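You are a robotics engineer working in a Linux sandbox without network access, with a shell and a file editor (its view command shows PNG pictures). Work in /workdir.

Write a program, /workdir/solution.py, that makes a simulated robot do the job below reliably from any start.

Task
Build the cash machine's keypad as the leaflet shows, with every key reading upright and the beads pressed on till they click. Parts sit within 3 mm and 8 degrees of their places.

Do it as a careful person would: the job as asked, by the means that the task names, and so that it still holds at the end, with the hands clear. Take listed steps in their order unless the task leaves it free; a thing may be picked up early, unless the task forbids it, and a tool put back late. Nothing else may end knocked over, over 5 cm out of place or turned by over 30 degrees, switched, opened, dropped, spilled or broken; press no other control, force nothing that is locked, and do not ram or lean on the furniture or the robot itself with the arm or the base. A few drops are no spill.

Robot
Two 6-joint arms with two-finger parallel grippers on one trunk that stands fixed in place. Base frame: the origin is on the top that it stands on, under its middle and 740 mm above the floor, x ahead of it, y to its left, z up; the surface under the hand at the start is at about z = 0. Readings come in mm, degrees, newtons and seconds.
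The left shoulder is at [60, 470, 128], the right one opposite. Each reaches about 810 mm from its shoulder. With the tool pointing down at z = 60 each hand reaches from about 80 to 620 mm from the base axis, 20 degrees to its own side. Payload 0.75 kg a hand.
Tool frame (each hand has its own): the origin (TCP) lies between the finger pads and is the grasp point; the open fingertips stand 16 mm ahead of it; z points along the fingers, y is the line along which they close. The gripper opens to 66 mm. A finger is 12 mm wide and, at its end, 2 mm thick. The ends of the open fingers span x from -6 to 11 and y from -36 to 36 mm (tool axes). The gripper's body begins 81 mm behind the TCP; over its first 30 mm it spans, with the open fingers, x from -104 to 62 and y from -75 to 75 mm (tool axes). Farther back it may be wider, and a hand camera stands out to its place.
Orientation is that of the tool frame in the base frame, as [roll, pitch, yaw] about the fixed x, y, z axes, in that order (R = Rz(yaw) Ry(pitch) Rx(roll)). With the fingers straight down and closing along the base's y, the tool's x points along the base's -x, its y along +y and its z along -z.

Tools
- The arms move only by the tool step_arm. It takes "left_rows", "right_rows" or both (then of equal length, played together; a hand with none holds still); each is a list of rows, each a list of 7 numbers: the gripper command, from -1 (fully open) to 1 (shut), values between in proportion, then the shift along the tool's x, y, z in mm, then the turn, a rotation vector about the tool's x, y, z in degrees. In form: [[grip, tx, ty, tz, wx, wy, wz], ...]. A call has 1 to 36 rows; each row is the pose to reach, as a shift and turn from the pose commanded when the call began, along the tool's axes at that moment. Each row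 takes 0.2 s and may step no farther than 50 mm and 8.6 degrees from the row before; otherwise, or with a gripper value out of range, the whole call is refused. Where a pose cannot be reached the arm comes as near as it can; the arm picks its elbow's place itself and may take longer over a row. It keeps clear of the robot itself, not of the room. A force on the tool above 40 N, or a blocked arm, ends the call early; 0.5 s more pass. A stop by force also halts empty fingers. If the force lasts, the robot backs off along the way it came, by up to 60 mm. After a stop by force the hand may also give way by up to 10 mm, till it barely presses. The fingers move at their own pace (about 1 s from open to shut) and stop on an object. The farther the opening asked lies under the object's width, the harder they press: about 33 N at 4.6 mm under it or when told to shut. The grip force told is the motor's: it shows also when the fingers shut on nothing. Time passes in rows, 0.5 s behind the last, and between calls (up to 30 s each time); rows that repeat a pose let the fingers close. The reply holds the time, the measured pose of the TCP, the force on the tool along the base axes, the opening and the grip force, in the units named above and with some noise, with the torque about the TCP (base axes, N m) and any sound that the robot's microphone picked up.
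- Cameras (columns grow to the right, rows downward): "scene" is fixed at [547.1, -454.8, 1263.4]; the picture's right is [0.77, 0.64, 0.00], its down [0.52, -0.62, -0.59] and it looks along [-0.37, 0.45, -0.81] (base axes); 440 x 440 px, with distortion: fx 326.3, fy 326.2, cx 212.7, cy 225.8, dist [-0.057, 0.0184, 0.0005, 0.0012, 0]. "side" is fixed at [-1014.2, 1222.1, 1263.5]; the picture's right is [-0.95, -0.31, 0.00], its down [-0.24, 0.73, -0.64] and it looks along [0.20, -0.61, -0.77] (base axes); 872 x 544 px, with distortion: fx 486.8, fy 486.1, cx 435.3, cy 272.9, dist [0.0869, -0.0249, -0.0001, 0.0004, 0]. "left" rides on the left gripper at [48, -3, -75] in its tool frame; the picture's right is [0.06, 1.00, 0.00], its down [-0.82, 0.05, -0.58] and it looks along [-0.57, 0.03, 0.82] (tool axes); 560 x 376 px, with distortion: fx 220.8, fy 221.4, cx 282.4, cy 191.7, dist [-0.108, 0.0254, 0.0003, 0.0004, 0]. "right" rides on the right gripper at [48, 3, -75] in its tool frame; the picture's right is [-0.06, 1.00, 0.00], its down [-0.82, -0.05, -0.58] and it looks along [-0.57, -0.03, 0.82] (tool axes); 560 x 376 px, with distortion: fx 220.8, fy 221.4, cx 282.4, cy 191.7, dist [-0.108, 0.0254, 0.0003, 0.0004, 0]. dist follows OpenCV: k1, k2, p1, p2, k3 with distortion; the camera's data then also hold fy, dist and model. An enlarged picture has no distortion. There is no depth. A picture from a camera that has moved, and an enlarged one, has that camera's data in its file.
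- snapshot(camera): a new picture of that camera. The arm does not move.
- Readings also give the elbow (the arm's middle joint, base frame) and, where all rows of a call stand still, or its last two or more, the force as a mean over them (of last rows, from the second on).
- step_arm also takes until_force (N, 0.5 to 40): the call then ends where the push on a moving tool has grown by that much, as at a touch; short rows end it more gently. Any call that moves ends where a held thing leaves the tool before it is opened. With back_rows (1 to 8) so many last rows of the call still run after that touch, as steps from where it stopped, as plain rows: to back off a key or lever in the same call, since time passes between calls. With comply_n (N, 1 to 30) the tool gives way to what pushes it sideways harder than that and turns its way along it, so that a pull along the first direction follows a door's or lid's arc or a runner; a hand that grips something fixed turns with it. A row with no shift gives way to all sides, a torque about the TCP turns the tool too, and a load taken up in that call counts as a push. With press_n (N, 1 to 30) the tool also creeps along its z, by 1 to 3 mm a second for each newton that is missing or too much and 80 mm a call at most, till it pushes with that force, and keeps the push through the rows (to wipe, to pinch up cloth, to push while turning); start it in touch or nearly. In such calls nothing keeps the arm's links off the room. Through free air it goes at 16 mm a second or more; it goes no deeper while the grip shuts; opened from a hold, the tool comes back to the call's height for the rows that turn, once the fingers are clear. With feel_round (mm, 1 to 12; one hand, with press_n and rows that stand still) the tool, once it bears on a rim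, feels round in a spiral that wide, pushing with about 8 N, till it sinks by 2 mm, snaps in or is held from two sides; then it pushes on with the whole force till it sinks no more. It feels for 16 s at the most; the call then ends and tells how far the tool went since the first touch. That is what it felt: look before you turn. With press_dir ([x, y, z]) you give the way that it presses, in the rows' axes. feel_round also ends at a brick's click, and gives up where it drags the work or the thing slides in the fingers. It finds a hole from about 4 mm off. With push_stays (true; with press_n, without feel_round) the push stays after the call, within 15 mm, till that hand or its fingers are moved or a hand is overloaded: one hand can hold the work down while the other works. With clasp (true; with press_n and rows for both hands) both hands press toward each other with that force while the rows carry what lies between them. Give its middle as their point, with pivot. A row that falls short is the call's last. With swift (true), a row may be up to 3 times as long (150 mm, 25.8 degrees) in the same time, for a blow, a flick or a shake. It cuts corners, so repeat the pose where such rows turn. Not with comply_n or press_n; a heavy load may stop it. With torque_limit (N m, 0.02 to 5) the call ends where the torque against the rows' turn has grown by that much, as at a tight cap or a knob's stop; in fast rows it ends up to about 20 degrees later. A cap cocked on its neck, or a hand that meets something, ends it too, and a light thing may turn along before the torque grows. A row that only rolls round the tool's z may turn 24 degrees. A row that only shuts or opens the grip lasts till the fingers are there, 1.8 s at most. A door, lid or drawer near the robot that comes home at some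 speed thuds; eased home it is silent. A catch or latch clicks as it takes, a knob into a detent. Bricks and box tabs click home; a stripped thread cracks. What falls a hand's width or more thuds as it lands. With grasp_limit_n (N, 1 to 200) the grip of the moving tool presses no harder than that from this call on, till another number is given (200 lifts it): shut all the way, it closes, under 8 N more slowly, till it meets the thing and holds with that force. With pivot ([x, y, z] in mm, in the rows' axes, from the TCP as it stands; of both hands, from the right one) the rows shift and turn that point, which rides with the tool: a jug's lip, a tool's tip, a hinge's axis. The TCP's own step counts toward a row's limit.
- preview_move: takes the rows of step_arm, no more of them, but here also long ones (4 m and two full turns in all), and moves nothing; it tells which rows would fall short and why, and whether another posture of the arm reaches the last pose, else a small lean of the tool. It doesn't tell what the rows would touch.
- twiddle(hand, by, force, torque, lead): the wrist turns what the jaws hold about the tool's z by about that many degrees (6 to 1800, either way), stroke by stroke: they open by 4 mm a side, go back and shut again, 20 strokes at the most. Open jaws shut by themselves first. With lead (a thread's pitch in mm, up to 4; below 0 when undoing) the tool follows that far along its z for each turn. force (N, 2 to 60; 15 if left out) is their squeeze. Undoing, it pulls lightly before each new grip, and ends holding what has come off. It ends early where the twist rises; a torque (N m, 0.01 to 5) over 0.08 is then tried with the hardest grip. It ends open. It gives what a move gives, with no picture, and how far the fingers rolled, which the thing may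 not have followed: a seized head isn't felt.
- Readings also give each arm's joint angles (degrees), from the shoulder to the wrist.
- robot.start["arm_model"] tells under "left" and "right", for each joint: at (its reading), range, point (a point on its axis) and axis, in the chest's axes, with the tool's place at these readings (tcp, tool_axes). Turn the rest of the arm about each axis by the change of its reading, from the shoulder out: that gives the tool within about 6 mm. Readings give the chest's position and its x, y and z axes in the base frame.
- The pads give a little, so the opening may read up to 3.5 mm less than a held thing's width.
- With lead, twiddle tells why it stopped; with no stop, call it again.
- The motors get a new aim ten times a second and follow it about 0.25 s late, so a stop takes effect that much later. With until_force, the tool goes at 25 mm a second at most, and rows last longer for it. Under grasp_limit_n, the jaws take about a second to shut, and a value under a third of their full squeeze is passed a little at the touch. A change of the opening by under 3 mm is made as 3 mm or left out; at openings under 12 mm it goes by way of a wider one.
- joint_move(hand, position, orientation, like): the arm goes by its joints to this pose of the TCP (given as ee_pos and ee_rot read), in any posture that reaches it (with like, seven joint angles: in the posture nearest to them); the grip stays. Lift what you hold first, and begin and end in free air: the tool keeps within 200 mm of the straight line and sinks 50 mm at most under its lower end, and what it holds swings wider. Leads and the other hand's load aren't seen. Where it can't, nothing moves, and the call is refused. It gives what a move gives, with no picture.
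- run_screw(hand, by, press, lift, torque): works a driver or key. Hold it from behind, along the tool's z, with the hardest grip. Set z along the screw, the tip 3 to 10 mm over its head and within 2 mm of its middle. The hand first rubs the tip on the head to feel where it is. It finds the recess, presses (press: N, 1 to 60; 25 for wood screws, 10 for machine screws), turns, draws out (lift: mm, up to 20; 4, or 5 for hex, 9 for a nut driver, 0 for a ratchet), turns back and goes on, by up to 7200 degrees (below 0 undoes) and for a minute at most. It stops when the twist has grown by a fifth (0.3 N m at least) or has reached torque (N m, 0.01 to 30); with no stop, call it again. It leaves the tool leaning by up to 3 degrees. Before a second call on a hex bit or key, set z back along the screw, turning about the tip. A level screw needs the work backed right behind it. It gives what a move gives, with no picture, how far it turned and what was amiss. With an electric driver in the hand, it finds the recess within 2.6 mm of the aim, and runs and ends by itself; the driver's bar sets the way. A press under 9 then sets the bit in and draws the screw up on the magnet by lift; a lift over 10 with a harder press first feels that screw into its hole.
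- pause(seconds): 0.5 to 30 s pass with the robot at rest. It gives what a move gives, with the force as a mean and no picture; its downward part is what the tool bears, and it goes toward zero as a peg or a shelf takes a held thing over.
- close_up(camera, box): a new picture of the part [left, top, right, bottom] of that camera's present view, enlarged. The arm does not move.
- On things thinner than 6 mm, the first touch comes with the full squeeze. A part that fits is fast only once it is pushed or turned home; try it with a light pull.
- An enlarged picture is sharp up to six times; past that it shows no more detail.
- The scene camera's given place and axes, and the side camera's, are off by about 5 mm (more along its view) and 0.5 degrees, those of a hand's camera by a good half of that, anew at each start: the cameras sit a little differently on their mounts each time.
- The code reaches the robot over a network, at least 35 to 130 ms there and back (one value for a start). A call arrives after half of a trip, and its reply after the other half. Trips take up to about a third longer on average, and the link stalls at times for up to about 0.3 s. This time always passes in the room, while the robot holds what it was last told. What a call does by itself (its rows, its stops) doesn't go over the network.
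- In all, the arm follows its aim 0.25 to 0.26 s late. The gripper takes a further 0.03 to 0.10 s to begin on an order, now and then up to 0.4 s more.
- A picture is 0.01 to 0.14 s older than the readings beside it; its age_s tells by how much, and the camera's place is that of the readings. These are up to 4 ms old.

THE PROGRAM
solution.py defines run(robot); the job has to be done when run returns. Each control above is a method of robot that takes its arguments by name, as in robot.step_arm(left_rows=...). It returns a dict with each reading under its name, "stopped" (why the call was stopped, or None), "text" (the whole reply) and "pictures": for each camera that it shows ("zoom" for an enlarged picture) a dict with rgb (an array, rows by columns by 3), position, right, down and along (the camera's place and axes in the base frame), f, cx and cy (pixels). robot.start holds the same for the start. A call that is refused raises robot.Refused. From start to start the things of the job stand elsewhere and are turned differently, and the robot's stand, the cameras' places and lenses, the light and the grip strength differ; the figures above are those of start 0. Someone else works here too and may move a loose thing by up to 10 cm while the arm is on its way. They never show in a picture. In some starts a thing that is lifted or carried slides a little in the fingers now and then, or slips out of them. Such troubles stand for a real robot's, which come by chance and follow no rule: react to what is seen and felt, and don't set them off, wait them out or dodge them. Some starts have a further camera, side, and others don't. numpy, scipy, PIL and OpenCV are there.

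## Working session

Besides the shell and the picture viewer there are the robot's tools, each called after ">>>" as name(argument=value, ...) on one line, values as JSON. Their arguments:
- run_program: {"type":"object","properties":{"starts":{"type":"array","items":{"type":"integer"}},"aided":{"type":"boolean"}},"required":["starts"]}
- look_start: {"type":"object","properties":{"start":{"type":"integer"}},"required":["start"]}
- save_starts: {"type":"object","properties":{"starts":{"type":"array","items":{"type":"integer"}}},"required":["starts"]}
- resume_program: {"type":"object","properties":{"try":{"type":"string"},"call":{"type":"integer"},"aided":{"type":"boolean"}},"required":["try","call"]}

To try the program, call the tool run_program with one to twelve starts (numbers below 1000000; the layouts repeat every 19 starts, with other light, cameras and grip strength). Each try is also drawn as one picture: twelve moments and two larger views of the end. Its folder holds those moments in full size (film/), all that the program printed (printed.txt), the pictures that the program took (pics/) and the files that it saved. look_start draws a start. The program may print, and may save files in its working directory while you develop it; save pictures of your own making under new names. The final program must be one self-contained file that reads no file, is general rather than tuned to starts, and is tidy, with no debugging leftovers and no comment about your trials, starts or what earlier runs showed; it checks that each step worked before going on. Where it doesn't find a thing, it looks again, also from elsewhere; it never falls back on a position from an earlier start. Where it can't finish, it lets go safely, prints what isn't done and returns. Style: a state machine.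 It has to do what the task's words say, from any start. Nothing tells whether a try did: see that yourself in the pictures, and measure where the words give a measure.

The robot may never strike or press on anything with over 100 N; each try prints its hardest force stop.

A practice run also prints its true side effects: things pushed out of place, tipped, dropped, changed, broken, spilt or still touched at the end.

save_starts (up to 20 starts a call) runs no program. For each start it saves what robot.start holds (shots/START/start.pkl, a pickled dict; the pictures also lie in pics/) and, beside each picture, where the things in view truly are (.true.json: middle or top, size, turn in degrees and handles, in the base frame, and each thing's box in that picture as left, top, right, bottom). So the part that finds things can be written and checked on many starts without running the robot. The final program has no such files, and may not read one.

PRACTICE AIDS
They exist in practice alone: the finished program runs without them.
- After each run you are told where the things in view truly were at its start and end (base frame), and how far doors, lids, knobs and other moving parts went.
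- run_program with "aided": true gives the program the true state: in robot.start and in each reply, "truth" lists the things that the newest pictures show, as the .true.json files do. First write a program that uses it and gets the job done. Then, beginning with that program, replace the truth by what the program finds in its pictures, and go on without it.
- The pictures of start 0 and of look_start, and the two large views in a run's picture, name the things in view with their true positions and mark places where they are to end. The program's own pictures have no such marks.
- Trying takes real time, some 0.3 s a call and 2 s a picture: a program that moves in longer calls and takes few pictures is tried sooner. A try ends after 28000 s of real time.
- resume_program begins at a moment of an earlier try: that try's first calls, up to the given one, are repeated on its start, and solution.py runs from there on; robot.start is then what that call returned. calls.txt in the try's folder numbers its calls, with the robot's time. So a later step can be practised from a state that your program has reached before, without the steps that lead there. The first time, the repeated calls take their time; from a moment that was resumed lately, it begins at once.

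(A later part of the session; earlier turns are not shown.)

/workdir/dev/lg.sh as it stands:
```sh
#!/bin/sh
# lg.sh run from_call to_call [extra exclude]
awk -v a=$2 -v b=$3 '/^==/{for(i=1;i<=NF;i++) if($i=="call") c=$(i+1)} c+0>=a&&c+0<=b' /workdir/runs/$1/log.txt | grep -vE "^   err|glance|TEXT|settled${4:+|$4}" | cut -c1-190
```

>>> run_program(starts=[217,0,1,2,3,5,6,8,10])

```text
start 217: the program ran to its end; ended at 1471 s after 1052 calls; force stops 0; side effects: none; picture: runs/028_start217/film.png
truly, at the start (base frame, mm): push switch middle [509.0, 51.0, 11.0], turned -163.0 degrees; spring stick middle [449.0, -13.0, 16.0], turned -2.0 degrees; key frame middle [400.0, -365.0, 23.0], turned -90.0 degrees; number one key middle [325.0, 186.0, 19.0], turned 82.0 degrees; number two key middle [252.0, -250.0, 19.0], turned 68.0 degrees; number three key middle [490.0, 217.0, 19.0], turned -137.0 degrees; number four key middle [236.0, 129.0, 19.0], turned 98.0 degrees; number five key middle [231.0, -346.0, 19.0], turned -92.0 degrees; number six key middle [191.0, 52.0, 13.0], turned 6.0 degrees; number seven key middle [141.0, -304.0, 11.0], turned 16.0 degrees; number eight key middle [261.0, 238.0, 19.0], turned 41.0 degrees; number nine key middle [520.0, -88.0, 13.0], turned -12.0 degrees; cancel key middle [378.0, 245.0, 19.0], turned 0.0 degrees; confirm key middle [209.0, -441.0, 17.0], turned -81.0 degrees; red bead middle [508.0, -178.0, 8.0], turned -148.0 degrees; red bead middle [465.0, -210.0, 16.0], turned -167.0 degrees
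truly, at the end (base frame, mm): push switch middle [299.0, -165.0, 22.0], turned 90.0 degrees; spring stick middle [330.0, -165.0, 22.0], turned -90.0 degrees; key frame middle [331.0, -109.0, 35.0], turned -90.0 degrees; number one key middle [369.0, -43.0, 43.0], turned -90.0 degrees; number two key middle [369.0, -81.0, 43.0], turned -90.0 degrees; number three key middle [369.0, -119.0, 43.0], turned -90.0 degrees; number four key middle [331.0, -42.0, 43.0], turned -90.0 degrees; number five key middle [331.0, -81.0, 43.0], turned -90.0 degrees; number six key middle [331.0, -118.0, 43.0], turned -90.0 degrees; number seven key middle [293.0, -42.0, 43.0], turned -90.0 degrees; number eight key middle [293.0, -81.0, 43.0], turned -90.0 degrees; number nine key middle [293.0, -118.0, 43.0], turned -90.0 degrees; cancel key middle [362.0, -165.0, 41.0], turned -90.0 degrees; confirm key middle [306.0, -165.0, 41.0], turned -90.0 degrees; red bead middle [331.0, -201.0, 46.0], turned 161.0 degrees; red bead middle [269.0, -19.0, 46.0], turned 86.0 degrees
Trouble at stick: the stick does not go into its seat
The keypad is built.

start 0: the program ran to its end; ended at 1324 s after 909 calls; force stops 0; side effects: none; picture: runs/028_start0/film.png
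truly, at the start (base frame, mm): push switch middle [336.0, 220.0, 16.0], turned -101.0 degrees; spring stick middle [425.0, 252.0, 23.0], turned -102.0 degrees; key frame middle [350.0, -215.0, 23.0], turned -90.0 degrees; number one key middle [205.0, 401.0, 19.0], turned 33.0 degrees; number two key middle [103.0, 18.0, 11.0], turned -165.0 degrees; number three key middle [172.0, 67.0, 19.0], turned 1.0 degrees; number four key middle [458.0, 322.0, 15.0], turned 127.0 degrees; number five key middle [229.0, -210.0, 19.0], turned 42.0 degrees; number six key middle [142.0, 141.0, 13.0], turned 78.0 degrees; number seven key middle [94.0, -117.0, 11.0], turned -172.0 degrees; number eight key middle [331.0, 387.0, 19.0], turned -135.0 degrees; number nine key middle [399.0, 56.0, 19.0], turned 159.0 degrees; cancel key middle [418.0, 418.0, 19.0], turned 44.0 degrees; confirm key middle [169.0, -251.0, 19.0], turned 87.0 degrees; red bead middle [406.0, 205.0, 16.0], turned 13.0 degrees; red bead middle [410.0, 0.0, 16.0], turned 53.0 degrees
truly, at the end (base frame, mm): push switch middle [249.0, -17.0, 22.0], turned -180.0 degrees; spring stick middle [279.0, -16.0, 22.0], turned -90.0 degrees; key frame middle [281.0, 41.0, 35.0], turned -90.0 degrees; number one key middle [319.0, 106.0, 43.0], turned -90.0 degrees; number two key middle [319.0, 68.0, 43.0], turned -90.0 degrees; number three key middle [319.0, 30.0, 43.0], turned -90.0 degrees; number four key middle [281.0, 106.0, 43.0], turned -90.0 degrees; number five key middle [282.0, 68.0, 43.0], turned -90.0 degrees; number six key middle [281.0, 30.0, 43.0], turned -90.0 degrees; number seven key middle [243.0, 106.0, 43.0], turned -90.0 degrees; number eight key middle [244.0, 68.0, 43.0], turned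 -90.0 degrees; number nine key middle [243.0, 30.0, 43.0], turned -90.0 degrees; cancel key middle [313.0, -15.0, 41.0], turned -90.0 degrees; confirm key middle [257.0, -16.0, 41.0], turned -90.0 degrees; red bead middle [342.0, 130.0, 46.0], turned 131.0 degrees; red bead middle [218.0, 130.0, 46.0], turned -52.0 degrees
Trouble at stick: chaos
Trouble at bead 2: chaos
Trouble at 4: chaos
Trouble at 6: chaos
Trouble at cancel: chaos
The keypad is built.

start 1: the program ran to its end; ended at 1960 s after 1269 calls; force stops 0; side effects: none; picture: runs/028_start1/film.png
truly, at the start (base frame, mm): push switch middle [357.0, 93.0, 16.0], turned -67.0 degrees; spring stick middle [487.0, 47.0, 16.0], turned -4.0 degrees; key frame middle [400.0, -365.0, 23.0], turned -90.0 degrees; number one key middle [218.0, 310.0, 11.0], turned 123.0 degrees; number two key middle [93.0, -155.0, 11.0], turned 162.0 degrees; number three key middle [281.0, 46.0, 19.0], turned 78.0 degrees; number four key middle [367.0, 255.0, 19.0], turned 55.0 degrees; number five key middle [270.0, -385.0, 19.0], turned -87.0 degrees; number six key middle [490.0, 203.0, 19.0], turned 95.0 degrees; number seven key middle [219.0, -225.0, 19.0], turned 2.0 degrees; number eight key middle [482.0, 245.0, 19.0], turned -81.0 degrees; number nine key middle [372.0, 23.0, 19.0], turned 52.0 degrees; cancel key middle [483.0, 154.0, 19.0], turned 96.0 degrees; confirm key middle [247.0, -455.0, 19.0], turned -45.0 degrees; red bead middle [504.0, -189.0, 8.0], turned -104.0 degrees; red bead middle [446.0, -55.0, 16.0], turned -77.0 degrees
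truly, at the end (base frame, mm): push switch middle [299.0, -165.0, 22.0], turned -90.0 degrees; spring stick middle [330.0, -165.0, 22.0], turned -90.0 degrees; key frame middle [331.0, -110.0, 35.0], turned -90.0 degrees; number one key middle [369.0, -44.0, 43.0], turned -90.0 degrees; number two key middle [369.0, -81.0, 43.0], turned -90.0 degrees; number three key middle [369.0, -120.0, 43.0], turned -90.0 degrees; number four key middle [331.0, -44.0, 43.0], turned -90.0 degrees; number five key middle [331.0, -81.0, 43.0], turned -90.0 degrees; number six key middle [331.0, -119.0, 43.0], turned -90.0 degrees; number seven key middle [293.0, -43.0, 43.0], turned -90.0 degrees; number eight key middle [293.0, -81.0, 43.0], turned -90.0 degrees; number nine key middle [292.0, -120.0, 43.0], turned -90.0 degrees; cancel key middle [362.0, -166.0, 41.0], turned -90.0 degrees; confirm key middle [306.0, -166.0, 41.0], turned -90.0 degrees; red bead middle [330.0, -201.0, 46.0], turned 112.0 degrees; red bead middle [392.0, -19.0, 46.0], turned -84.0 degrees
Trouble at switch: chaos
Trouble at stick: chaos
Trouble at bead 2: chaos
Trouble at 2: chaos
The keypad is built.

start 2: the program ran to its end; ended at 2087 s after 1476 calls; force stops 2, the hardest at 41 N; side effects: none; picture: runs/028_start2/film.png
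truly, at the start (base frame, mm): push switch middle [429.0, 1.0, 16.0], turned 124.0 degrees; spring stick middle [342.0, 183.0, 16.0], turned -174.0 degrees; key frame middle [350.0, -315.0, 23.0], turned -90.0 degrees; number one key middle [287.0, 205.0, 19.0], turned 48.0 degrees; number two key middle [88.0, -91.0, 11.0], turned 79.0 degrees; number three key middle [275.0, 74.0, 19.0], turned 90.0 degrees; number four key middle [276.0, 356.0, 13.0], turned 159.0 degrees; number five key middle [144.0, -329.0, 13.0], turned -104.0 degrees; number six key middle [138.0, 233.0, 13.0], turned -87.0 degrees; number seven key middle [142.0, -220.0, 13.0], turned -106.0 degrees; number eight key middle [360.0, 377.0, 11.0], turned -18.0 degrees; number nine key middle [459.0, 148.0, 14.0], turned -98.0 degrees; cancel key middle [443.0, 273.0, 19.0], turned 52.0 degrees; confirm key middle [229.0, -424.0, 19.0], turned 71.0 degrees; red bead middle [454.0, -189.0, 8.0], turned -128.0 degrees; red bead middle [415.0, -141.0, 16.0], turned -44.0 degrees
truly, at the end (base frame, mm): push switch middle [245.0, -114.0, 22.0], turned 1.0 degrees; spring stick middle [275.0, -115.0, 22.0], turned -89.0 degrees; key frame middle [276.0, -58.0, 35.0], turned -89.0 degrees; number one key middle [313.0, 8.0, 43.0], turned -89.0 degrees; number two key middle [313.0, -29.0, 43.0], turned -89.0 degrees; number three key middle [314.0, -68.0, 43.0], turned -89.0 degrees; number four key middle [276.0, 8.0, 43.0], turned -89.0 degrees; number five key middle [276.0, -30.0, 43.0], turned -89.0 degrees; number six key middle [277.0, -68.0, 43.0], turned -89.0 degrees; number seven key middle [238.0, 8.0, 43.0], turned -89.0 degrees; number eight key middle [238.0, -30.0, 43.0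], turned -89.0 degrees; number nine key middle [238.0, -68.0, 43.0], turned -89.0 degrees; cancel key middle [308.0, -113.0, 41.0], turned -89.0 degrees; confirm key middle [252.0, -113.0, 41.0], turned -89.0 degrees; red bead middle [277.0, -150.0, 46.0], turned -141.0 degrees; red bead middle [213.0, 31.0, 46.0], turned 59.0 degrees
Trouble at stick: a move of the left arm was cut short
Trouble at stick: a move of the left arm was cut short
Trouble at 4: chaos
Trouble at 4: chaos
Trouble at 6: chaos
Trouble at 9: chaos
Trouble at confirm: chaos
The keypad is built.

start 3: the program ran to its end; ended at 2766 s after 1664 calls; force stops 0; side effects: none; picture: runs/028_start3/film.png
truly, at the start (base frame, mm): push switch middle [458.0, -4.0, 16.0], turned -109.0 degrees; spring stick middle [406.0, 115.0, 16.0], turned -90.0 degrees; key frame middle [400.0, -365.0, 23.0], turned -90.0 degrees; number one key middle [518.0, 147.0, 13.0], turned 160.0 degrees; number two key middle [138.0, -241.0, 11.0], turned -2.0 degrees; number three key middle [220.0, 55.0, 19.0], turned -172.0 degrees; number four key middle [438.0, 179.0, 19.0], turned -139.0 degrees; number five key middle [270.0, -385.0, 19.0], turned -87.0 degrees; number six key middle [269.0, 164.0, 19.0], turned 20.0 degrees; number seven key middle [139.0, -182.0, 11.0], turned 50.0 degrees; number eight key middle [346.0, 184.0, 19.0], turned 133.0 degrees; number nine key middle [373.0, 70.0, 19.0], turned 84.0 degrees; cancel key middle [211.0, -52.0, 18.0], turned 87.0 degrees; confirm key middle [233.0, -433.0, 19.0], turned 78.0 degrees; red bead middle [514.0, -114.0, 8.0], turned -96.0 degrees; red bead middle [444.0, -128.0, 16.0], turned -139.0 degrees
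truly, at the end (base frame, mm): push switch middle [413.0, -178.0, 29.0], turned -142.0 degrees; spring stick middle [437.0, -159.0, 31.0], turned -52.0 degrees; key frame middle [402.0, -114.0, 41.0], turned -52.0 degrees; number one key middle [518.0, 147.0, 13.0], turned 160.0 degrees; number two key middle [138.0, -241.0, 11.0], turned -2.0 degrees; number three key middle [220.0, 55.0, 19.0], turned -172.0 degrees; number four key middle [438.0, 179.0, 19.0], turned -139.0 degrees; number five key middle [270.0, -385.0, 19.0], turned -87.0 degrees; number six key middle [269.0, 164.0, 19.0], turned 20.0 degrees; number seven key middle [139.0, -182.0, 11.0], turned 50.0 degrees; number eight key middle [346.0, 184.0, 19.0], turned 133.0 degrees; number nine key middle [320.0, 74.0, 19.0], turned 72.0 degrees; cancel key middle [210.0, -52.0, 17.0], turned 89.0 degrees; confirm key middle [233.0, -433.0, 19.0], turned 78.0 degrees; red bead middle [273.0, -28.0, 16.0], turned 91.0 degrees; red bead middle [396.0, -5.0, 51.0], turned 23.0 degrees
Trouble at stick: chaos
Trouble at bead 3: chaos
Trouble at bead 3: chaos
Not done: bead 3, 1, 2, 3, 4, 5, 6, 7, 8, 9, confirm, cancel

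start 5: the program ran to its end; ended at 1546 s after 1031 calls; force stops 0; side effects: none; picture: runs/028_start5/film.png
truly, at the start (base frame, mm): push switch middle [384.0, -131.0, 16.0], turned -120.0 degrees; spring stick middle [450.0, 130.0, 15.0], turned -56.0 degrees; key frame middle [350.0, -315.0, 23.0], turned -90.0 degrees; number one key middle [400.0, 285.0, 19.0], turned -136.0 degrees; number two key middle [78.0, -99.0, 11.0], turned -121.0 degrees; number three key middle [283.0, 167.0, 19.0], turned -7.0 degrees; number four key middle [153.0, 127.0, 15.0], turned 25.0 degrees; number five key middle [151.0, -300.0, 14.0], turned 10.0 degrees; number six key middle [237.0, 343.0, 15.0], turned -162.0 degrees; number seven key middle [210.0, -275.0, 19.0], turned -82.0 degrees; number eight key middle [156.0, 0.0, 15.0], turned -82.0 degrees; number nine key middle [300.0, 85.0, 19.0], turned 158.0 degrees; cancel key middle [243.0, 109.0, 19.0], turned -74.0 degrees; confirm key middle [188.0, -395.0, 19.0], turned 144.0 degrees; red bead middle [391.0, -184.0, 16.0], turned -122.0 degrees; red bead middle [457.0, -88.0, 8.0], turned -110.0 degrees
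truly, at the end (base frame, mm): push switch middle [248.0, -116.0, 22.0], turned -90.0 degrees; spring stick middle [279.0, -116.0, 22.0], turned -90.0 degrees; key frame middle [281.0, -59.0, 35.0], turned -90.0 degrees; number one key middle [319.0, 7.0, 43.0], turned -90.0 degrees; number two key middle [319.0, -31.0, 43.0], turned -90.0 degrees; number three key middle [319.0, -69.0, 43.0], turned -90.0 degrees; number four key middle [281.0, 7.0, 43.0], turned -90.0 degrees; number five key middle [281.0, -30.0, 43.0], turned -90.0 degrees; number six key middle [282.0, -68.0, 43.0], turned -90.0 degrees; number seven key middle [244.0, 8.0, 43.0], turned -90.0 degrees; number eight key middle [244.0, -30.0, 43.0], turned -90.0 degrees; cancel key middle [311.0, -115.0, 41.0], turned -90.0 degrees; confirm key middle [257.0, -114.0, 41.0], turned -90.0 degrees; red bead middle [281.0, -151.0, 46.0], turned -112.0 degrees; red bead middle [343.0, 31.0, 46.0], turned -22.0 degrees; red bead middle [219.0, 31.0, 46.0], turned -127.0 degrees
Trouble at switch: chaos
Trouble at stick: chaos
Trouble at frame: chaos
The keypad is built.

start 6: the program ran to its end; ended at 1147 s after 720 calls; force stops 0; side effects: none; picture: runs/028_start6/film.png
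truly, at the start (base frame, mm): push switch middle [359.0, 163.0, 16.0], turned -92.0 degrees; spring stick middle [357.0, 215.0, 16.0], turned -90.0 degrees; key frame middle [350.0, -265.0, 23.0], turned -90.0 degrees; number one key middle [287.0, 374.0, 19.0], turned -84.0 degrees; number two key middle [154.0, -227.0, 15.0], turned -90.0 degrees; number three key middle [228.0, 391.0, 16.0], turned 155.0 degrees; number four key middle [151.0, 150.0, 15.0], turned -161.0 degrees; number five key middle [233.0, -278.0, 19.0], turned -60.0 degrees; number six key middle [149.0, 215.0, 14.0], turned -38.0 degrees; number seven key middle [122.0, -129.0, 11.0], turned -148.0 degrees; number eight key middle [364.0, 394.0, 15.0], turned 110.0 degrees; number nine key middle [290.0, 155.0, 19.0], turned -76.0 degrees; cancel key middle [438.0, 353.0, 19.0], turned 101.0 degrees; confirm key middle [190.0, -362.0, 19.0], turned -140.0 degrees; red bead middle [441.0, 187.0, 16.0], turned 173.0 degrees; red bead middle [444.0, -8.0, 16.0], turned -30.0 degrees
truly, at the end (base frame, mm): push switch middle [248.0, -66.0, 22.0], turned -89.0 degrees; spring stick middle [357.0, 215.0, 16.0], turned -90.0 degrees; key frame middle [350.0, -265.0, 23.0], turned -90.0 degrees; number one key middle [287.0, 374.0, 19.0], turned -84.0 degrees; number two key middle [154.0, -227.0, 15.0], turned -90.0 degrees; number three key middle [229.0, 391.0, 16.0], turned 155.0 degrees; number four key middle [151.0, 150.0, 15.0], turned -161.0 degrees; number five key middle [233.0, -278.0, 19.0], turned -60.0 degrees; number six key middle [149.0, 215.0, 14.0], turned -38.0 degrees; number seven key middle [122.0, -129.0, 11.0], turned -148.0 degrees; number eight key middle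 [364.0, 394.0, 15.0], turned 110.0 degrees; number nine key middle [290.0, 155.0, 19.0], turned -76.0 degrees; cancel key middle [438.0, 353.0, 19.0], turned 101.0 degrees; confirm key middle [190.0, -362.0, 19.0], turned -140.0 degrees; red bead middle [441.0, 187.0, 16.0], turned 174.0 degrees; red bead middle [416.0, -91.0, 16.0], turned -79.0 degrees
Trouble at switch: chaos
Not done: switch, stick, frame, bead 1, bead 2, bead 3, 1, 2, 3, 4, 5, 6, 7, 8, 9, confirm, cancel

start 8: the program ran to its end; ended at 1746 s after 1158 calls; force stops 0; side effects: none; picture: runs/028_start8/film.png
truly, at the start (base frame, mm): push switch middle [509.0, 51.0, 11.0], turned -163.0 degrees; spring stick middle [449.0, -13.0, 16.0], turned -2.0 degrees; key frame middle [400.0, -365.0, 23.0], turned -90.0 degrees; number one key middle [325.0, 186.0, 19.0], turned 82.0 degrees; number two key middle [252.0, -250.0, 19.0], turned 68.0 degrees; number three key middle [490.0, 217.0, 19.0], turned -137.0 degrees; number four key middle [236.0, 129.0, 19.0], turned 98.0 degrees; number five key middle [231.0, -346.0, 19.0], turned -92.0 degrees; number six key middle [191.0, 52.0, 13.0], turned 6.0 degrees; number seven key middle [141.0, -304.0, 11.0], turned 16.0 degrees; number eight key middle [261.0, 238.0, 19.0], turned 41.0 degrees; number nine key middle [520.0, -88.0, 13.0], turned -12.0 degrees; cancel key middle [378.0, 245.0, 19.0], turned 0.0 degrees; confirm key middle [209.0, -441.0, 17.0], turned -81.0 degrees; red bead middle [508.0, -178.0, 8.0], turned -148.0 degrees; red bead middle [465.0, -210.0, 16.0], turned -167.0 degrees
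truly, at the end (base frame, mm): push switch middle [299.0, -165.0, 22.0], turned -90.0 degrees; spring stick middle [329.0, -166.0, 22.0], turned -90.0 degrees; key frame middle [331.0, -109.0, 35.0], turned -90.0 degrees; number one key middle [369.0, -43.0, 43.0], turned -90.0 degrees; number two key middle [369.0, -82.0, 43.0], turned -90.0 degrees; number three key middle [369.0, -120.0, 43.0], turned -90.0 degrees; number four key middle [331.0, -44.0, 43.0], turned -90.0 degrees; number five key middle [331.0, -82.0, 43.0], turned -90.0 degrees; number six key middle [331.0, -119.0, 43.0], turned -90.0 degrees; number seven key middle [293.0, -43.0, 43.0], turned -90.0 degrees; number eight key middle [294.0, -81.0, 43.0], turned -90.0 degrees; number nine key middle [293.0, -119.0, 43.0], turned -90.0 degrees; cancel key middle [363.0, -165.0, 41.0], turned -90.0 degrees; confirm key middle [307.0, -164.0, 41.0], turned -90.0 degrees; red bead middle [330.0, -202.0, 46.0], turned 112.0 degrees; red bead middle [269.0, -20.0, 46.0], turned -67.0 degrees
Trouble at switch: chaos
Trouble at stick: chaos
Trouble at bead 2: chaos
Trouble at 1: chaos
Trouble at 3: chaos
The keypad is built.

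start 10: the program ran to its end; ended at 1729 s after 1156 calls; force stops 0; side effects: none; picture: runs/028_start10/film.png
truly, at the start (base frame, mm): push switch middle [513.0, 101.0, 10.0], turned -106.0 degrees; spring stick middle [442.0, 194.0, 16.0], turned -96.0 degrees; key frame middle [400.0, -215.0, 23.0], turned -90.0 degrees; number one key middle [367.0, 425.0, 19.0], turned 176.0 degrees; number two key middle [282.0, -128.0, 19.0], turned 68.0 degrees; number three key middle [273.0, 183.0, 19.0], turned 38.0 degrees; number four key middle [306.0, 293.0, 19.0], turned 24.0 degrees; number five key middle [202.0, -221.0, 14.0], turned -95.0 degrees; number six key middle [312.0, 379.0, 19.0], turned 99.0 degrees; number seven key middle [150.0, -1.0, 11.0], turned -28.0 degrees; number eight key middle [221.0, 319.0, 19.0], turned -53.0 degrees; number nine key middle [520.0, 28.0, 13.0], turned -8.0 degrees; cancel key middle [254.0, 405.0, 19.0], turned 147.0 degrees; confirm key middle [248.0, -317.0, 19.0], turned -128.0 degrees; red bead middle [433.0, -81.0, 16.0], turned 135.0 degrees; red bead middle [504.0, -134.0, 8.0], turned -3.0 degrees
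truly, at the end (base frame, mm): push switch middle [298.0, -17.0, 22.0], turned 90.0 degrees; spring stick middle [329.0, -15.0, 22.0], turned -92.0 degrees; key frame middle [331.0, 41.0, 35.0], turned -90.0 degrees; number one key middle [370.0, 106.0, 43.0], turned -90.0 degrees; number two key middle [370.0, 68.0, 43.0], turned -90.0 degrees; number three key middle [369.0, 31.0, 43.0], turned -90.0 degrees; number four key middle [332.0, 107.0, 43.0], turned -90.0 degrees; number five key middle [332.0, 68.0, 43.0], turned -90.0 degrees; number six key middle [332.0, 31.0, 43.0], turned -90.0 degrees; number seven key middle [293.0, 107.0, 43.0], turned -90.0 degrees; number eight key middle [294.0, 69.0, 43.0], turned -90.0 degrees; number nine key middle [293.0, 31.0, 43.0], turned -90.0 degrees; cancel key middle [363.0, -15.0, 41.0], turned -90.0 degrees; confirm key middle [307.0, -16.0, 41.0], turned -90.0 degrees; red bead middle [268.0, 130.0, 46.0], turned 12.0 degrees; red bead middle [331.0, -52.0, 46.0], turned -92.0 degrees
Trouble at frame: chaos
Trouble at bead 2: chaos
Trouble at 2: chaos
Trouble at 2: chaos
Trouble at 3: chaos
The keypad is built.
```

```bash
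cd /workdir; for s in 3 6 2 217; do echo "#### $s"; grep -nE "TROUBLE|NO MOVE|CHAOS|STOPPED|END" runs/028_start$s/log.txt | cut -c1-170; done; grep -E "^==" runs/028_start3/log.txt | awk '{printf "%s:%s%s@%s ", $2,$3,($4=="call"?"":$4),($4=="call"?$5:$6)}' | fold -w 200
```

```text
#### 3
253:CHAOS drop stick [356.4 -88.5 64.3]
254:TROUBLE chaos
494:CHAOS drop bead [495.4 -146.2 50.1]
495:TROUBLE chaos
582:CHAOS drop bead [287.7 -217.4 66.7]
583:TROUBLE chaos
803:NO MOVE bead 3 []
1035:NO MOVE bead 3 []
1263:NO MOVE bead 3 []
1470:NO MOVE bead 3 []
1825:NO MOVE bead 3 []
1829:END calls 1664 t 2766.10 MB 333
#### 6
209:CHAOS drop switch [254.6 -66.3 47.4]
210:TROUBLE chaos
237:NO MOVE switch [array([253.81288204, -66.16193868,  19.98160134])]
430:NO MOVE switch []
530:NO MOVE switch []
629:NO MOVE switch []
724:NO MOVE switch []
728:END calls 720 t 1147.40 MB 357
#### 2
373:   STOPPED stopped in row 5 (left hand): the force on the tool passed its limit at 41 N (the readings are from after the stop); the commanded pose is now the measured
375:TROUBLE a move of the left arm was cut short
399:   STOPPED stopped in row 5 (left hand): the force on the tool passed its limit at 40 N (the readings are from after the stop); the commanded pose is now the measured
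401:TROUBLE a move of the left arm was cut short
1454:CHAOS drop key [293.5 343.0 58.9]
1455:TROUBLE chaos
1550:CHAOS drop key [297.9 289.8 56.7]
1551:TROUBLE chaos
1823:CHAOS drop key [186.4 228.7 56.1]
1824:TROUBLE chaos
2237:CHAOS drop key [329.9 -7.9 74.1]
2238:TROUBLE chaos
2433:CHAOS drop confirm [255.4 -395.8 50.9]
2434:TROUBLE chaos
2753:END calls 1476 t 2086.80 MB 330
#### 217
587:TROUBLE the stick does not go into its seat
1633:END calls 1052 t 1470.60 MB 225
SURVEY:None@4 CHOOSE:None@132 PICK:switch@132 SEAT:switch@145 CHECK:switch@164 CHOOSE:switch@166 PICK:stick@166 STAGE:stick@178 CHOOSE:stick@186 PICK:stick@186 SEAT:stick@199 RECOVER:stick@203 CHOOSE:
stick@229 PICK:stick@229 SEAT:stick@242 CHECK:stick@253 CHOOSE:stick@255 PICK:frame@255 SEAT:frame@266 CHECK:frame@277 CHOOSE:frame@279 PICK:bead1@279 SEAT:bead1@292 PRESS:bead1@301 CHECK:bead1@307 CH
OOSE:bead1@309 PICK:bead2@309 SEAT:bead2@319 PRESS:bead2@328 CHECK:bead2@335 CHOOSE:bead2@337 PICK:bead3@337 STAGE:bead3@350 RECOVER:bead3@354 CHOOSE:bead3@363 PICK:bead3@363 SEAT:bead3@374 PRESS:bead
3@382 CHECK:bead3@394 DIAGNOSE:bead3@396 CHOOSE:bead3@400 PICK:bead3@400 STAGE:bead3@412 RECOVER:bead3@415 CHOOSE:bead3@428 SURVEY:bead3@428 CHOOSE:bead3@641 SURVEY:bead3@641 CHOOSE:bead3@875 SURVEY:b
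ead3@875 CHOOSE:bead3@1109 SURVEY:bead3@1109 CHOOSE:bead3@1322 SURVEY:bead3@1322 CHOOSE:bead3@1663 SURVEY:bead3@1663 
```

View /workdir/runs/028_start3/film.png

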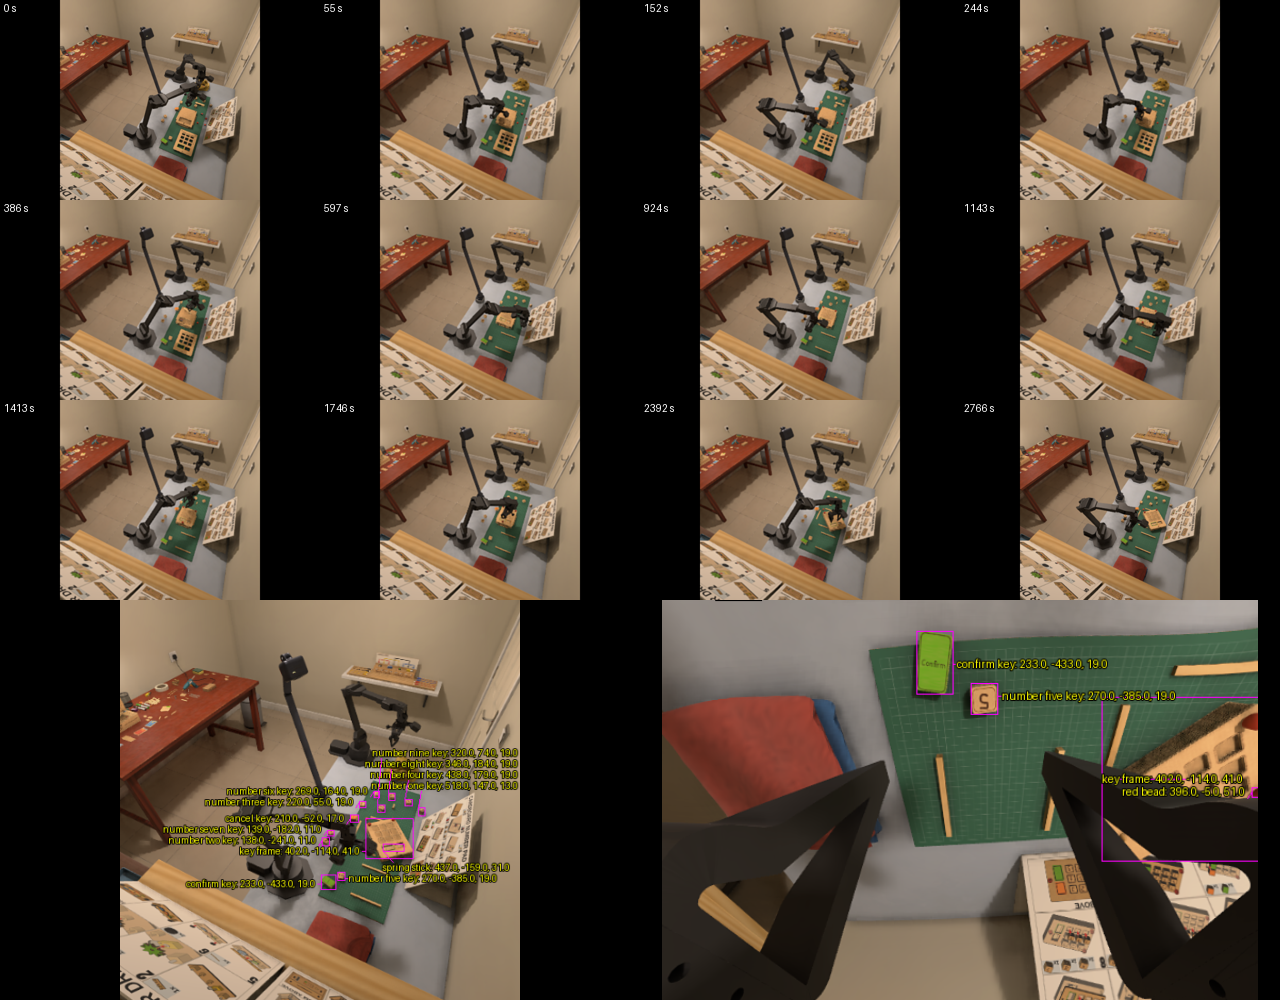

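```bash
cd /workdir; sh dev/lg.sh 028_start3 337 428 "in hand|plate|pic " | head -120
```

```text
== CHOOSE bead 2 call 337 t 543 cpu 72
 move bead 3 right [481.3 -159.7 16.4] cost 45.15 lean 105.00 15.00 gaps 7 7 caution 1.00
== PICK bead 3 call 337 t 543 cpu 73
   refit bead 0.80 1.00 0.98 [-0.0 0.0 -0.7 0.4 -0.1 -0.0]
   refit bead 0.90 1.00 0.99 [-0.5 0.8 -0.7 0.1 0.1 -1.4]
   at grasp [-0.0 0.1 0.1 -0.5 0.1 -0.3]
   shut 14.70 17
   refit bead 0.86 1.00 0.97 [-0.1 -0.9 0.1 0.2 0.1 1.5]
== STAGE bead 3 call 350 t 561 cpu 74
CHAOS drop bead [495.4 -146.2 50.1]
TROUBLE chaos
== RECOVER bead 3 call 354 t 569 cpu 75
   recover 0.00 [495.4 -146.2 50.3]
 identify [495.2 -146.0 18.0]
   shapes [('bead', np.float64(0.71))]
  found bead None [512.3 -153.9 7.5] yaw 5.80 tilt 0.00
== CHOOSE bead 3 call 363 t 583 cpu 76
 move bead 3 right final cost 13.38 lean 10.00 10.00 gaps 5 5 caution 1.00
== PICK bead 3 call 363 t 583 cpu 76
   refit bead 0.99 1.00 0.96 [0.0 -0.0 -3.0 0.1 -0.1 0.0]
   at grasp [0.2 -0.1 0.2 0.5 0.7 0.1]
   shut 15.40 17
   refit bead 0.65 1.00 0.80 [-0.2 -0.0 0.0 -0.3 -0.1 0.1]
   refit bead 0.71 1.00 0.78 [0.6 -0.9 -0.1 0.2 0.1 1.7]
== SEAT bead 3 call 374 t 597 cpu 77
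   refit bead 0.60 1.00 0.66 [-0.7 0.0 -0.0 0.4 0.4 -0.1]
   refit bead 0.69 1.00 0.67 [-0.0 5.2 -0.2 0.9 0.2 1.2]
   miss [0.4 0.6 -0.1 -0.8 -1.1 -5.9]
   down [-0.2 0.4 -0.1 -0.9 -0.6 0.3] [1.9 4.2 4.4]
== PRESS bead 3 call 382 t 609 cpu 78
   pushed 40 [1.2 2.7 32.4] False [-0.1 0.1 -0.2 -0.5 -0.6 -3.1]
== CHECK bead 3 call 394 t 625 cpu 78
   refit bead 0.99 1.00 0.78 [1.0 2.9 -1.7 -0.1 -0.0 0.9]
CHECK bead 3 0 [1.0 2.9 -1.7 -0.1 -0.0 0.9]
== DIAGNOSE bead 3 call 396 t 625 cpu 79
   refit bead 0.79 1.00 0.68 [6.5 -0.2 0.2 0.1 0.6 0.2]
   narrow end -0.10
== CHOOSE bead 3 call 400 t 633 cpu 79
 move bead 3 right [301.3 -279.7 16.4] cost 74.67 lean -130.00 50.00 gaps 5 7 caution 1.00
== PICK bead 3 call 400 t 633 cpu 81
   refit bead 0.96 1.00 0.70 [0.0 -0.0 0.4 -0.2 -0.4 0.0]
   at grasp [-0.2 0.1 0.0 -0.9 0.2 -0.6]
   shut 14.70 17
   refit bead 0.97 1.00 0.72 [0.0 0.1 0.1 -0.0 -0.5 -0.2]
== STAGE bead 3 call 412 t 654 cpu 81
CHAOS drop bead [287.7 -217.4 66.7]
TROUBLE chaos
== RECOVER bead 3 call 415 t 658 cpu 81
   recover 0.00 [287.6 -218.0 66.3]
 identify [287.6 -218.0 18.0]
   shapes []
   shapes []
== CHOOSE bead 3 call 428 t 678 cpu 83
== SURVEY bead 3 call 428 t 678 cpu 83
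 identify [354.0 -292.0 18.0]
   shapes []
   shapes []
 identify [398.0 -290.0 18.0]
   shapes []
   shapes []
 identify [432.0 -290.0 18.0]
   shapes []
   shapes []
 identify [460.0 -290.0 18.0]
   shapes []
   shapes []
 identify [454.0 -442.0 18.0]
   shapes []
   shapes []
 identify [430.0 -442.0 18.0]
   shapes []
   shapes []
 identify [398.0 -442.0 18.0]
   shapes []
   shapes []
 identify [372.0 -442.0 18.0]
   shapes []
   shapes []
 identify [384.0 102.0 18.0]
   shapes []
   shapes []
 identify [371.4 -170.2 44.0]
   shapes []
   shapes []
 identify [301.4 -170.1 44.0]
   shapes []
   shapes []
 identify [301.5 -110.1 44.0]
   shapes []
   shapes []
 identify [371.5 -110.2 44.0]
   shapes []
   shapes []
 identify [371.5 -50.2 44.0]
   shapes []
   shapes []
 identify [301.5 -50.1 44.0]
   shapes []
   shapes []
```

```bash
cd /workdir; sh dev/lg.sh 028_start3 1109 1664 "in hand|pic |shapes" | cut -c1-110 | head -150 | paste - - | cut -c1-220
```

```text
== CHOOSE bead 3 call 1109 t 1829 cpu 169	NO MOVE bead 3 []
== SURVEY bead 3 call 1109 t 1829 cpu 169	 identify [356.0 -290.0 18.0]
 identify [386.0 -292.0 18.0]	 identify [414.0 -292.0 18.0]
 identify [446.0 -290.0 18.0]	 identify [456.0 -442.0 18.0]
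 identify [430.0 -442.0 18.0]	 identify [398.0 -442.0 18.0]
 identify [364.0 -442.0 18.0]	 identify [382.0 114.0 18.0]
   SOUND ['heard: thud']	 identify [371.4 -170.2 44.0]
   plate 0.17 0.70 [-1.1 1.7 1.0 -2.2 2.5 -0.3]	 identify [301.4 -170.1 44.0]
 identify [301.5 -110.1 44.0]	 identify [371.5 -110.2 44.0]
 identify [371.5 -50.2 44.0]	 identify [301.5 -50.1 44.0]
== CHOOSE bead 3 call 1322 t 2196 cpu 197	NO MOVE bead 3 []
== SURVEY bead 3 call 1322 t 2196 cpu 197	 identify [354.0 -290.0 18.0]
 identify [384.0 -292.0 18.0]	 identify [412.0 -292.0 18.0]
 identify [468.0 -292.0 18.0]	 identify [440.0 -292.0 18.0]
 identify [416.0 -234.0 18.0]	 identify [438.0 -220.0 18.0]
 identify [446.0 -190.0 18.0]	   plate 0.08 0.49 [-1.4 -0.8 1.2 -0.1 -1.5 -1.5]
 identify [446.0 -158.0 18.0]	 identify [446.0 -126.0 18.0]
 identify [446.0 -94.0 18.0]	 identify [382.0 114.0 18.0]
 identify [428.0 -22.0 18.0]	 identify [442.0 -64.0 18.0]
 identify [466.0 -70.0 18.0]	   plate 0.00 0.00 [0.0 0.0 0.0 0.0 0.0 0.0]
 identify [460.0 -440.0 18.0]	 identify [438.0 -442.0 18.0]
 identify [406.0 -442.0 18.0]	 identify [378.0 -442.0 18.0]
 identify [348.0 -440.0 18.0]	 identify [364.0 -568.0 10.0]
   plate 0.00 0.00 [0.0 0.0 0.0 0.0 0.0 0.0]	 identify [371.4 -170.2 44.0]
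 identify [301.4 -170.1 44.0]	 identify [301.5 -110.1 44.0]
 identify [371.5 -110.2 44.0]	 identify [371.5 -50.2 44.0]
 identify [301.5 -50.1 44.0]	== CHOOSE bead 3 call 1663 t 2761 cpu 240
NO MOVE bead 3 []	== SURVEY bead 3 call 1663 t 2761 cpu 240
UNDONE ['bead 3', '1', '2', '3', '4', '5', '6', '7', '8', '9', 'confirm', 'cancel']	END calls 1664 t 2766.10 MB 333
```

```bash
cd /workdir; grep -n "thud" -B12 -A6 runs/028_start3/log.txt | tail -32 | cut -c1-200; sh dev/lg.sh 028_start3 415 428 | head -20; cat dev/pp.py; cat dev/ck.py
```

```text
1369-   err right 0 3 [1.0 -0.6 -0.7 0.3 -2.1 -1.8] [1.0 0.6 0.3]
1370-   glance right True [-0.0 -0.0 -0.0 -0.0 -0.3 0.1] [1.0 4.0 112.0 10.0 84.0 -156.0]
1371-      pic 258 call 1228
1372-   err right 0 44 [0.8 -2.7 0.8 -1.6 0.8 2.2] [-0.3 -0.2 1.3]
1373-   glance right True [-0.0 0.0 0.0 0.2 -0.0 0.1] [22.0 1.0 118.0 -21.0 72.0 118.0]
1374-      pic 259 call 1233
1375-   shapes []
1376-   err right 0 23 [-1.0 -4.1 -0.0 4.0 0.1 -4.2] [0.5 0.5 2.2]
1377-   glance right True [-0.1 0.0 0.0 -0.2 -0.1 0.0] [-4.0 -17.0 138.0 16.0 45.0 -48.0]
1378-      pic 260 call 1237
1379-   shapes []
1380- identify [382.0 114.0 18.0]
1381:   SOUND ['heard: thud']
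1382-   err right 0 33 [1.1 13.6 -3.0 -5.5 5.7 -1.4] [-0.1 -2.3 -12.5]
1383-   glance right True [-0.0 0.0 -0.0 0.2 -0.3 -0.1] [68.0 48.0 49.0 -14.0 72.0 -142.0]
1384-      pic 261 call 1241
1385-   err right 0 38 [-5.8 -4.9 5.2 3.6 -6.0 -7.4] [-0.3 -1.1 -0.9]
1386-   err left 0 38 [0.6 5.8 -0.3 -1.9 1.7 -0.3] [-0.6 0.5 -4.6]
1387-   glance left True [0.0 0.0 0.0 -0.2 0.1 0.2] [-44.0 48.0 44.0 -9.0 108.0 164.0]
== RECOVER bead 3 call 415 t 658 cpu 81
   recover 0.00 [287.6 -218.0 66.3]
 identify [287.6 -218.0 18.0]
      pic 87 call 421
      pic 88 call 424
   shapes []
      pic 89 call 428
   shapes []
== CHOOSE bead 3 call 428 t 678 cpu 83
== SURVEY bead 3 call 428 t 678 cpu 83
 identify [354.0 -292.0 18.0]
      pic 90 call 467
      pic 91 call 471
   shapes []
      pic 92 call 475
   shapes []
 identify [398.0 -290.0 18.0]
      pic 93 call 478
      pic 94 call 483
   shapes []
# python3 dev/pp.py cols width run:n,n,n run:n ...   -> v/a.png
import sys; sys.path.insert(0,'/workdir/dev')
from devlog import *
ims,names=[],[]
for a in sys.argv[3:]:
    r,ns=a.split(':')
    for n in ns.split(','): ims.append(overlay(*load(r,n))); names.append(r+' '+n)
sheet(ims,int(sys.argv[1]),int(sys.argv[2]),names=names)
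import sys,pickle,gzip; sys.path.insert(0,'/workdir/dev')
from core import *
class Mock:
    class Refused(Exception): pass
    def preview_move(s,**k): return {'text':'all rows fine'}
def ck(run,call):
    job,state,_=pickle.load(gzip.open('/workdir/runs/%s/ck/%d.pkl'%(run,call)))
    __import__('patch').attach(job,Mock())
    return job,state
np.set_printoptions(precision=1,suppress=True,linewidth=170)
```

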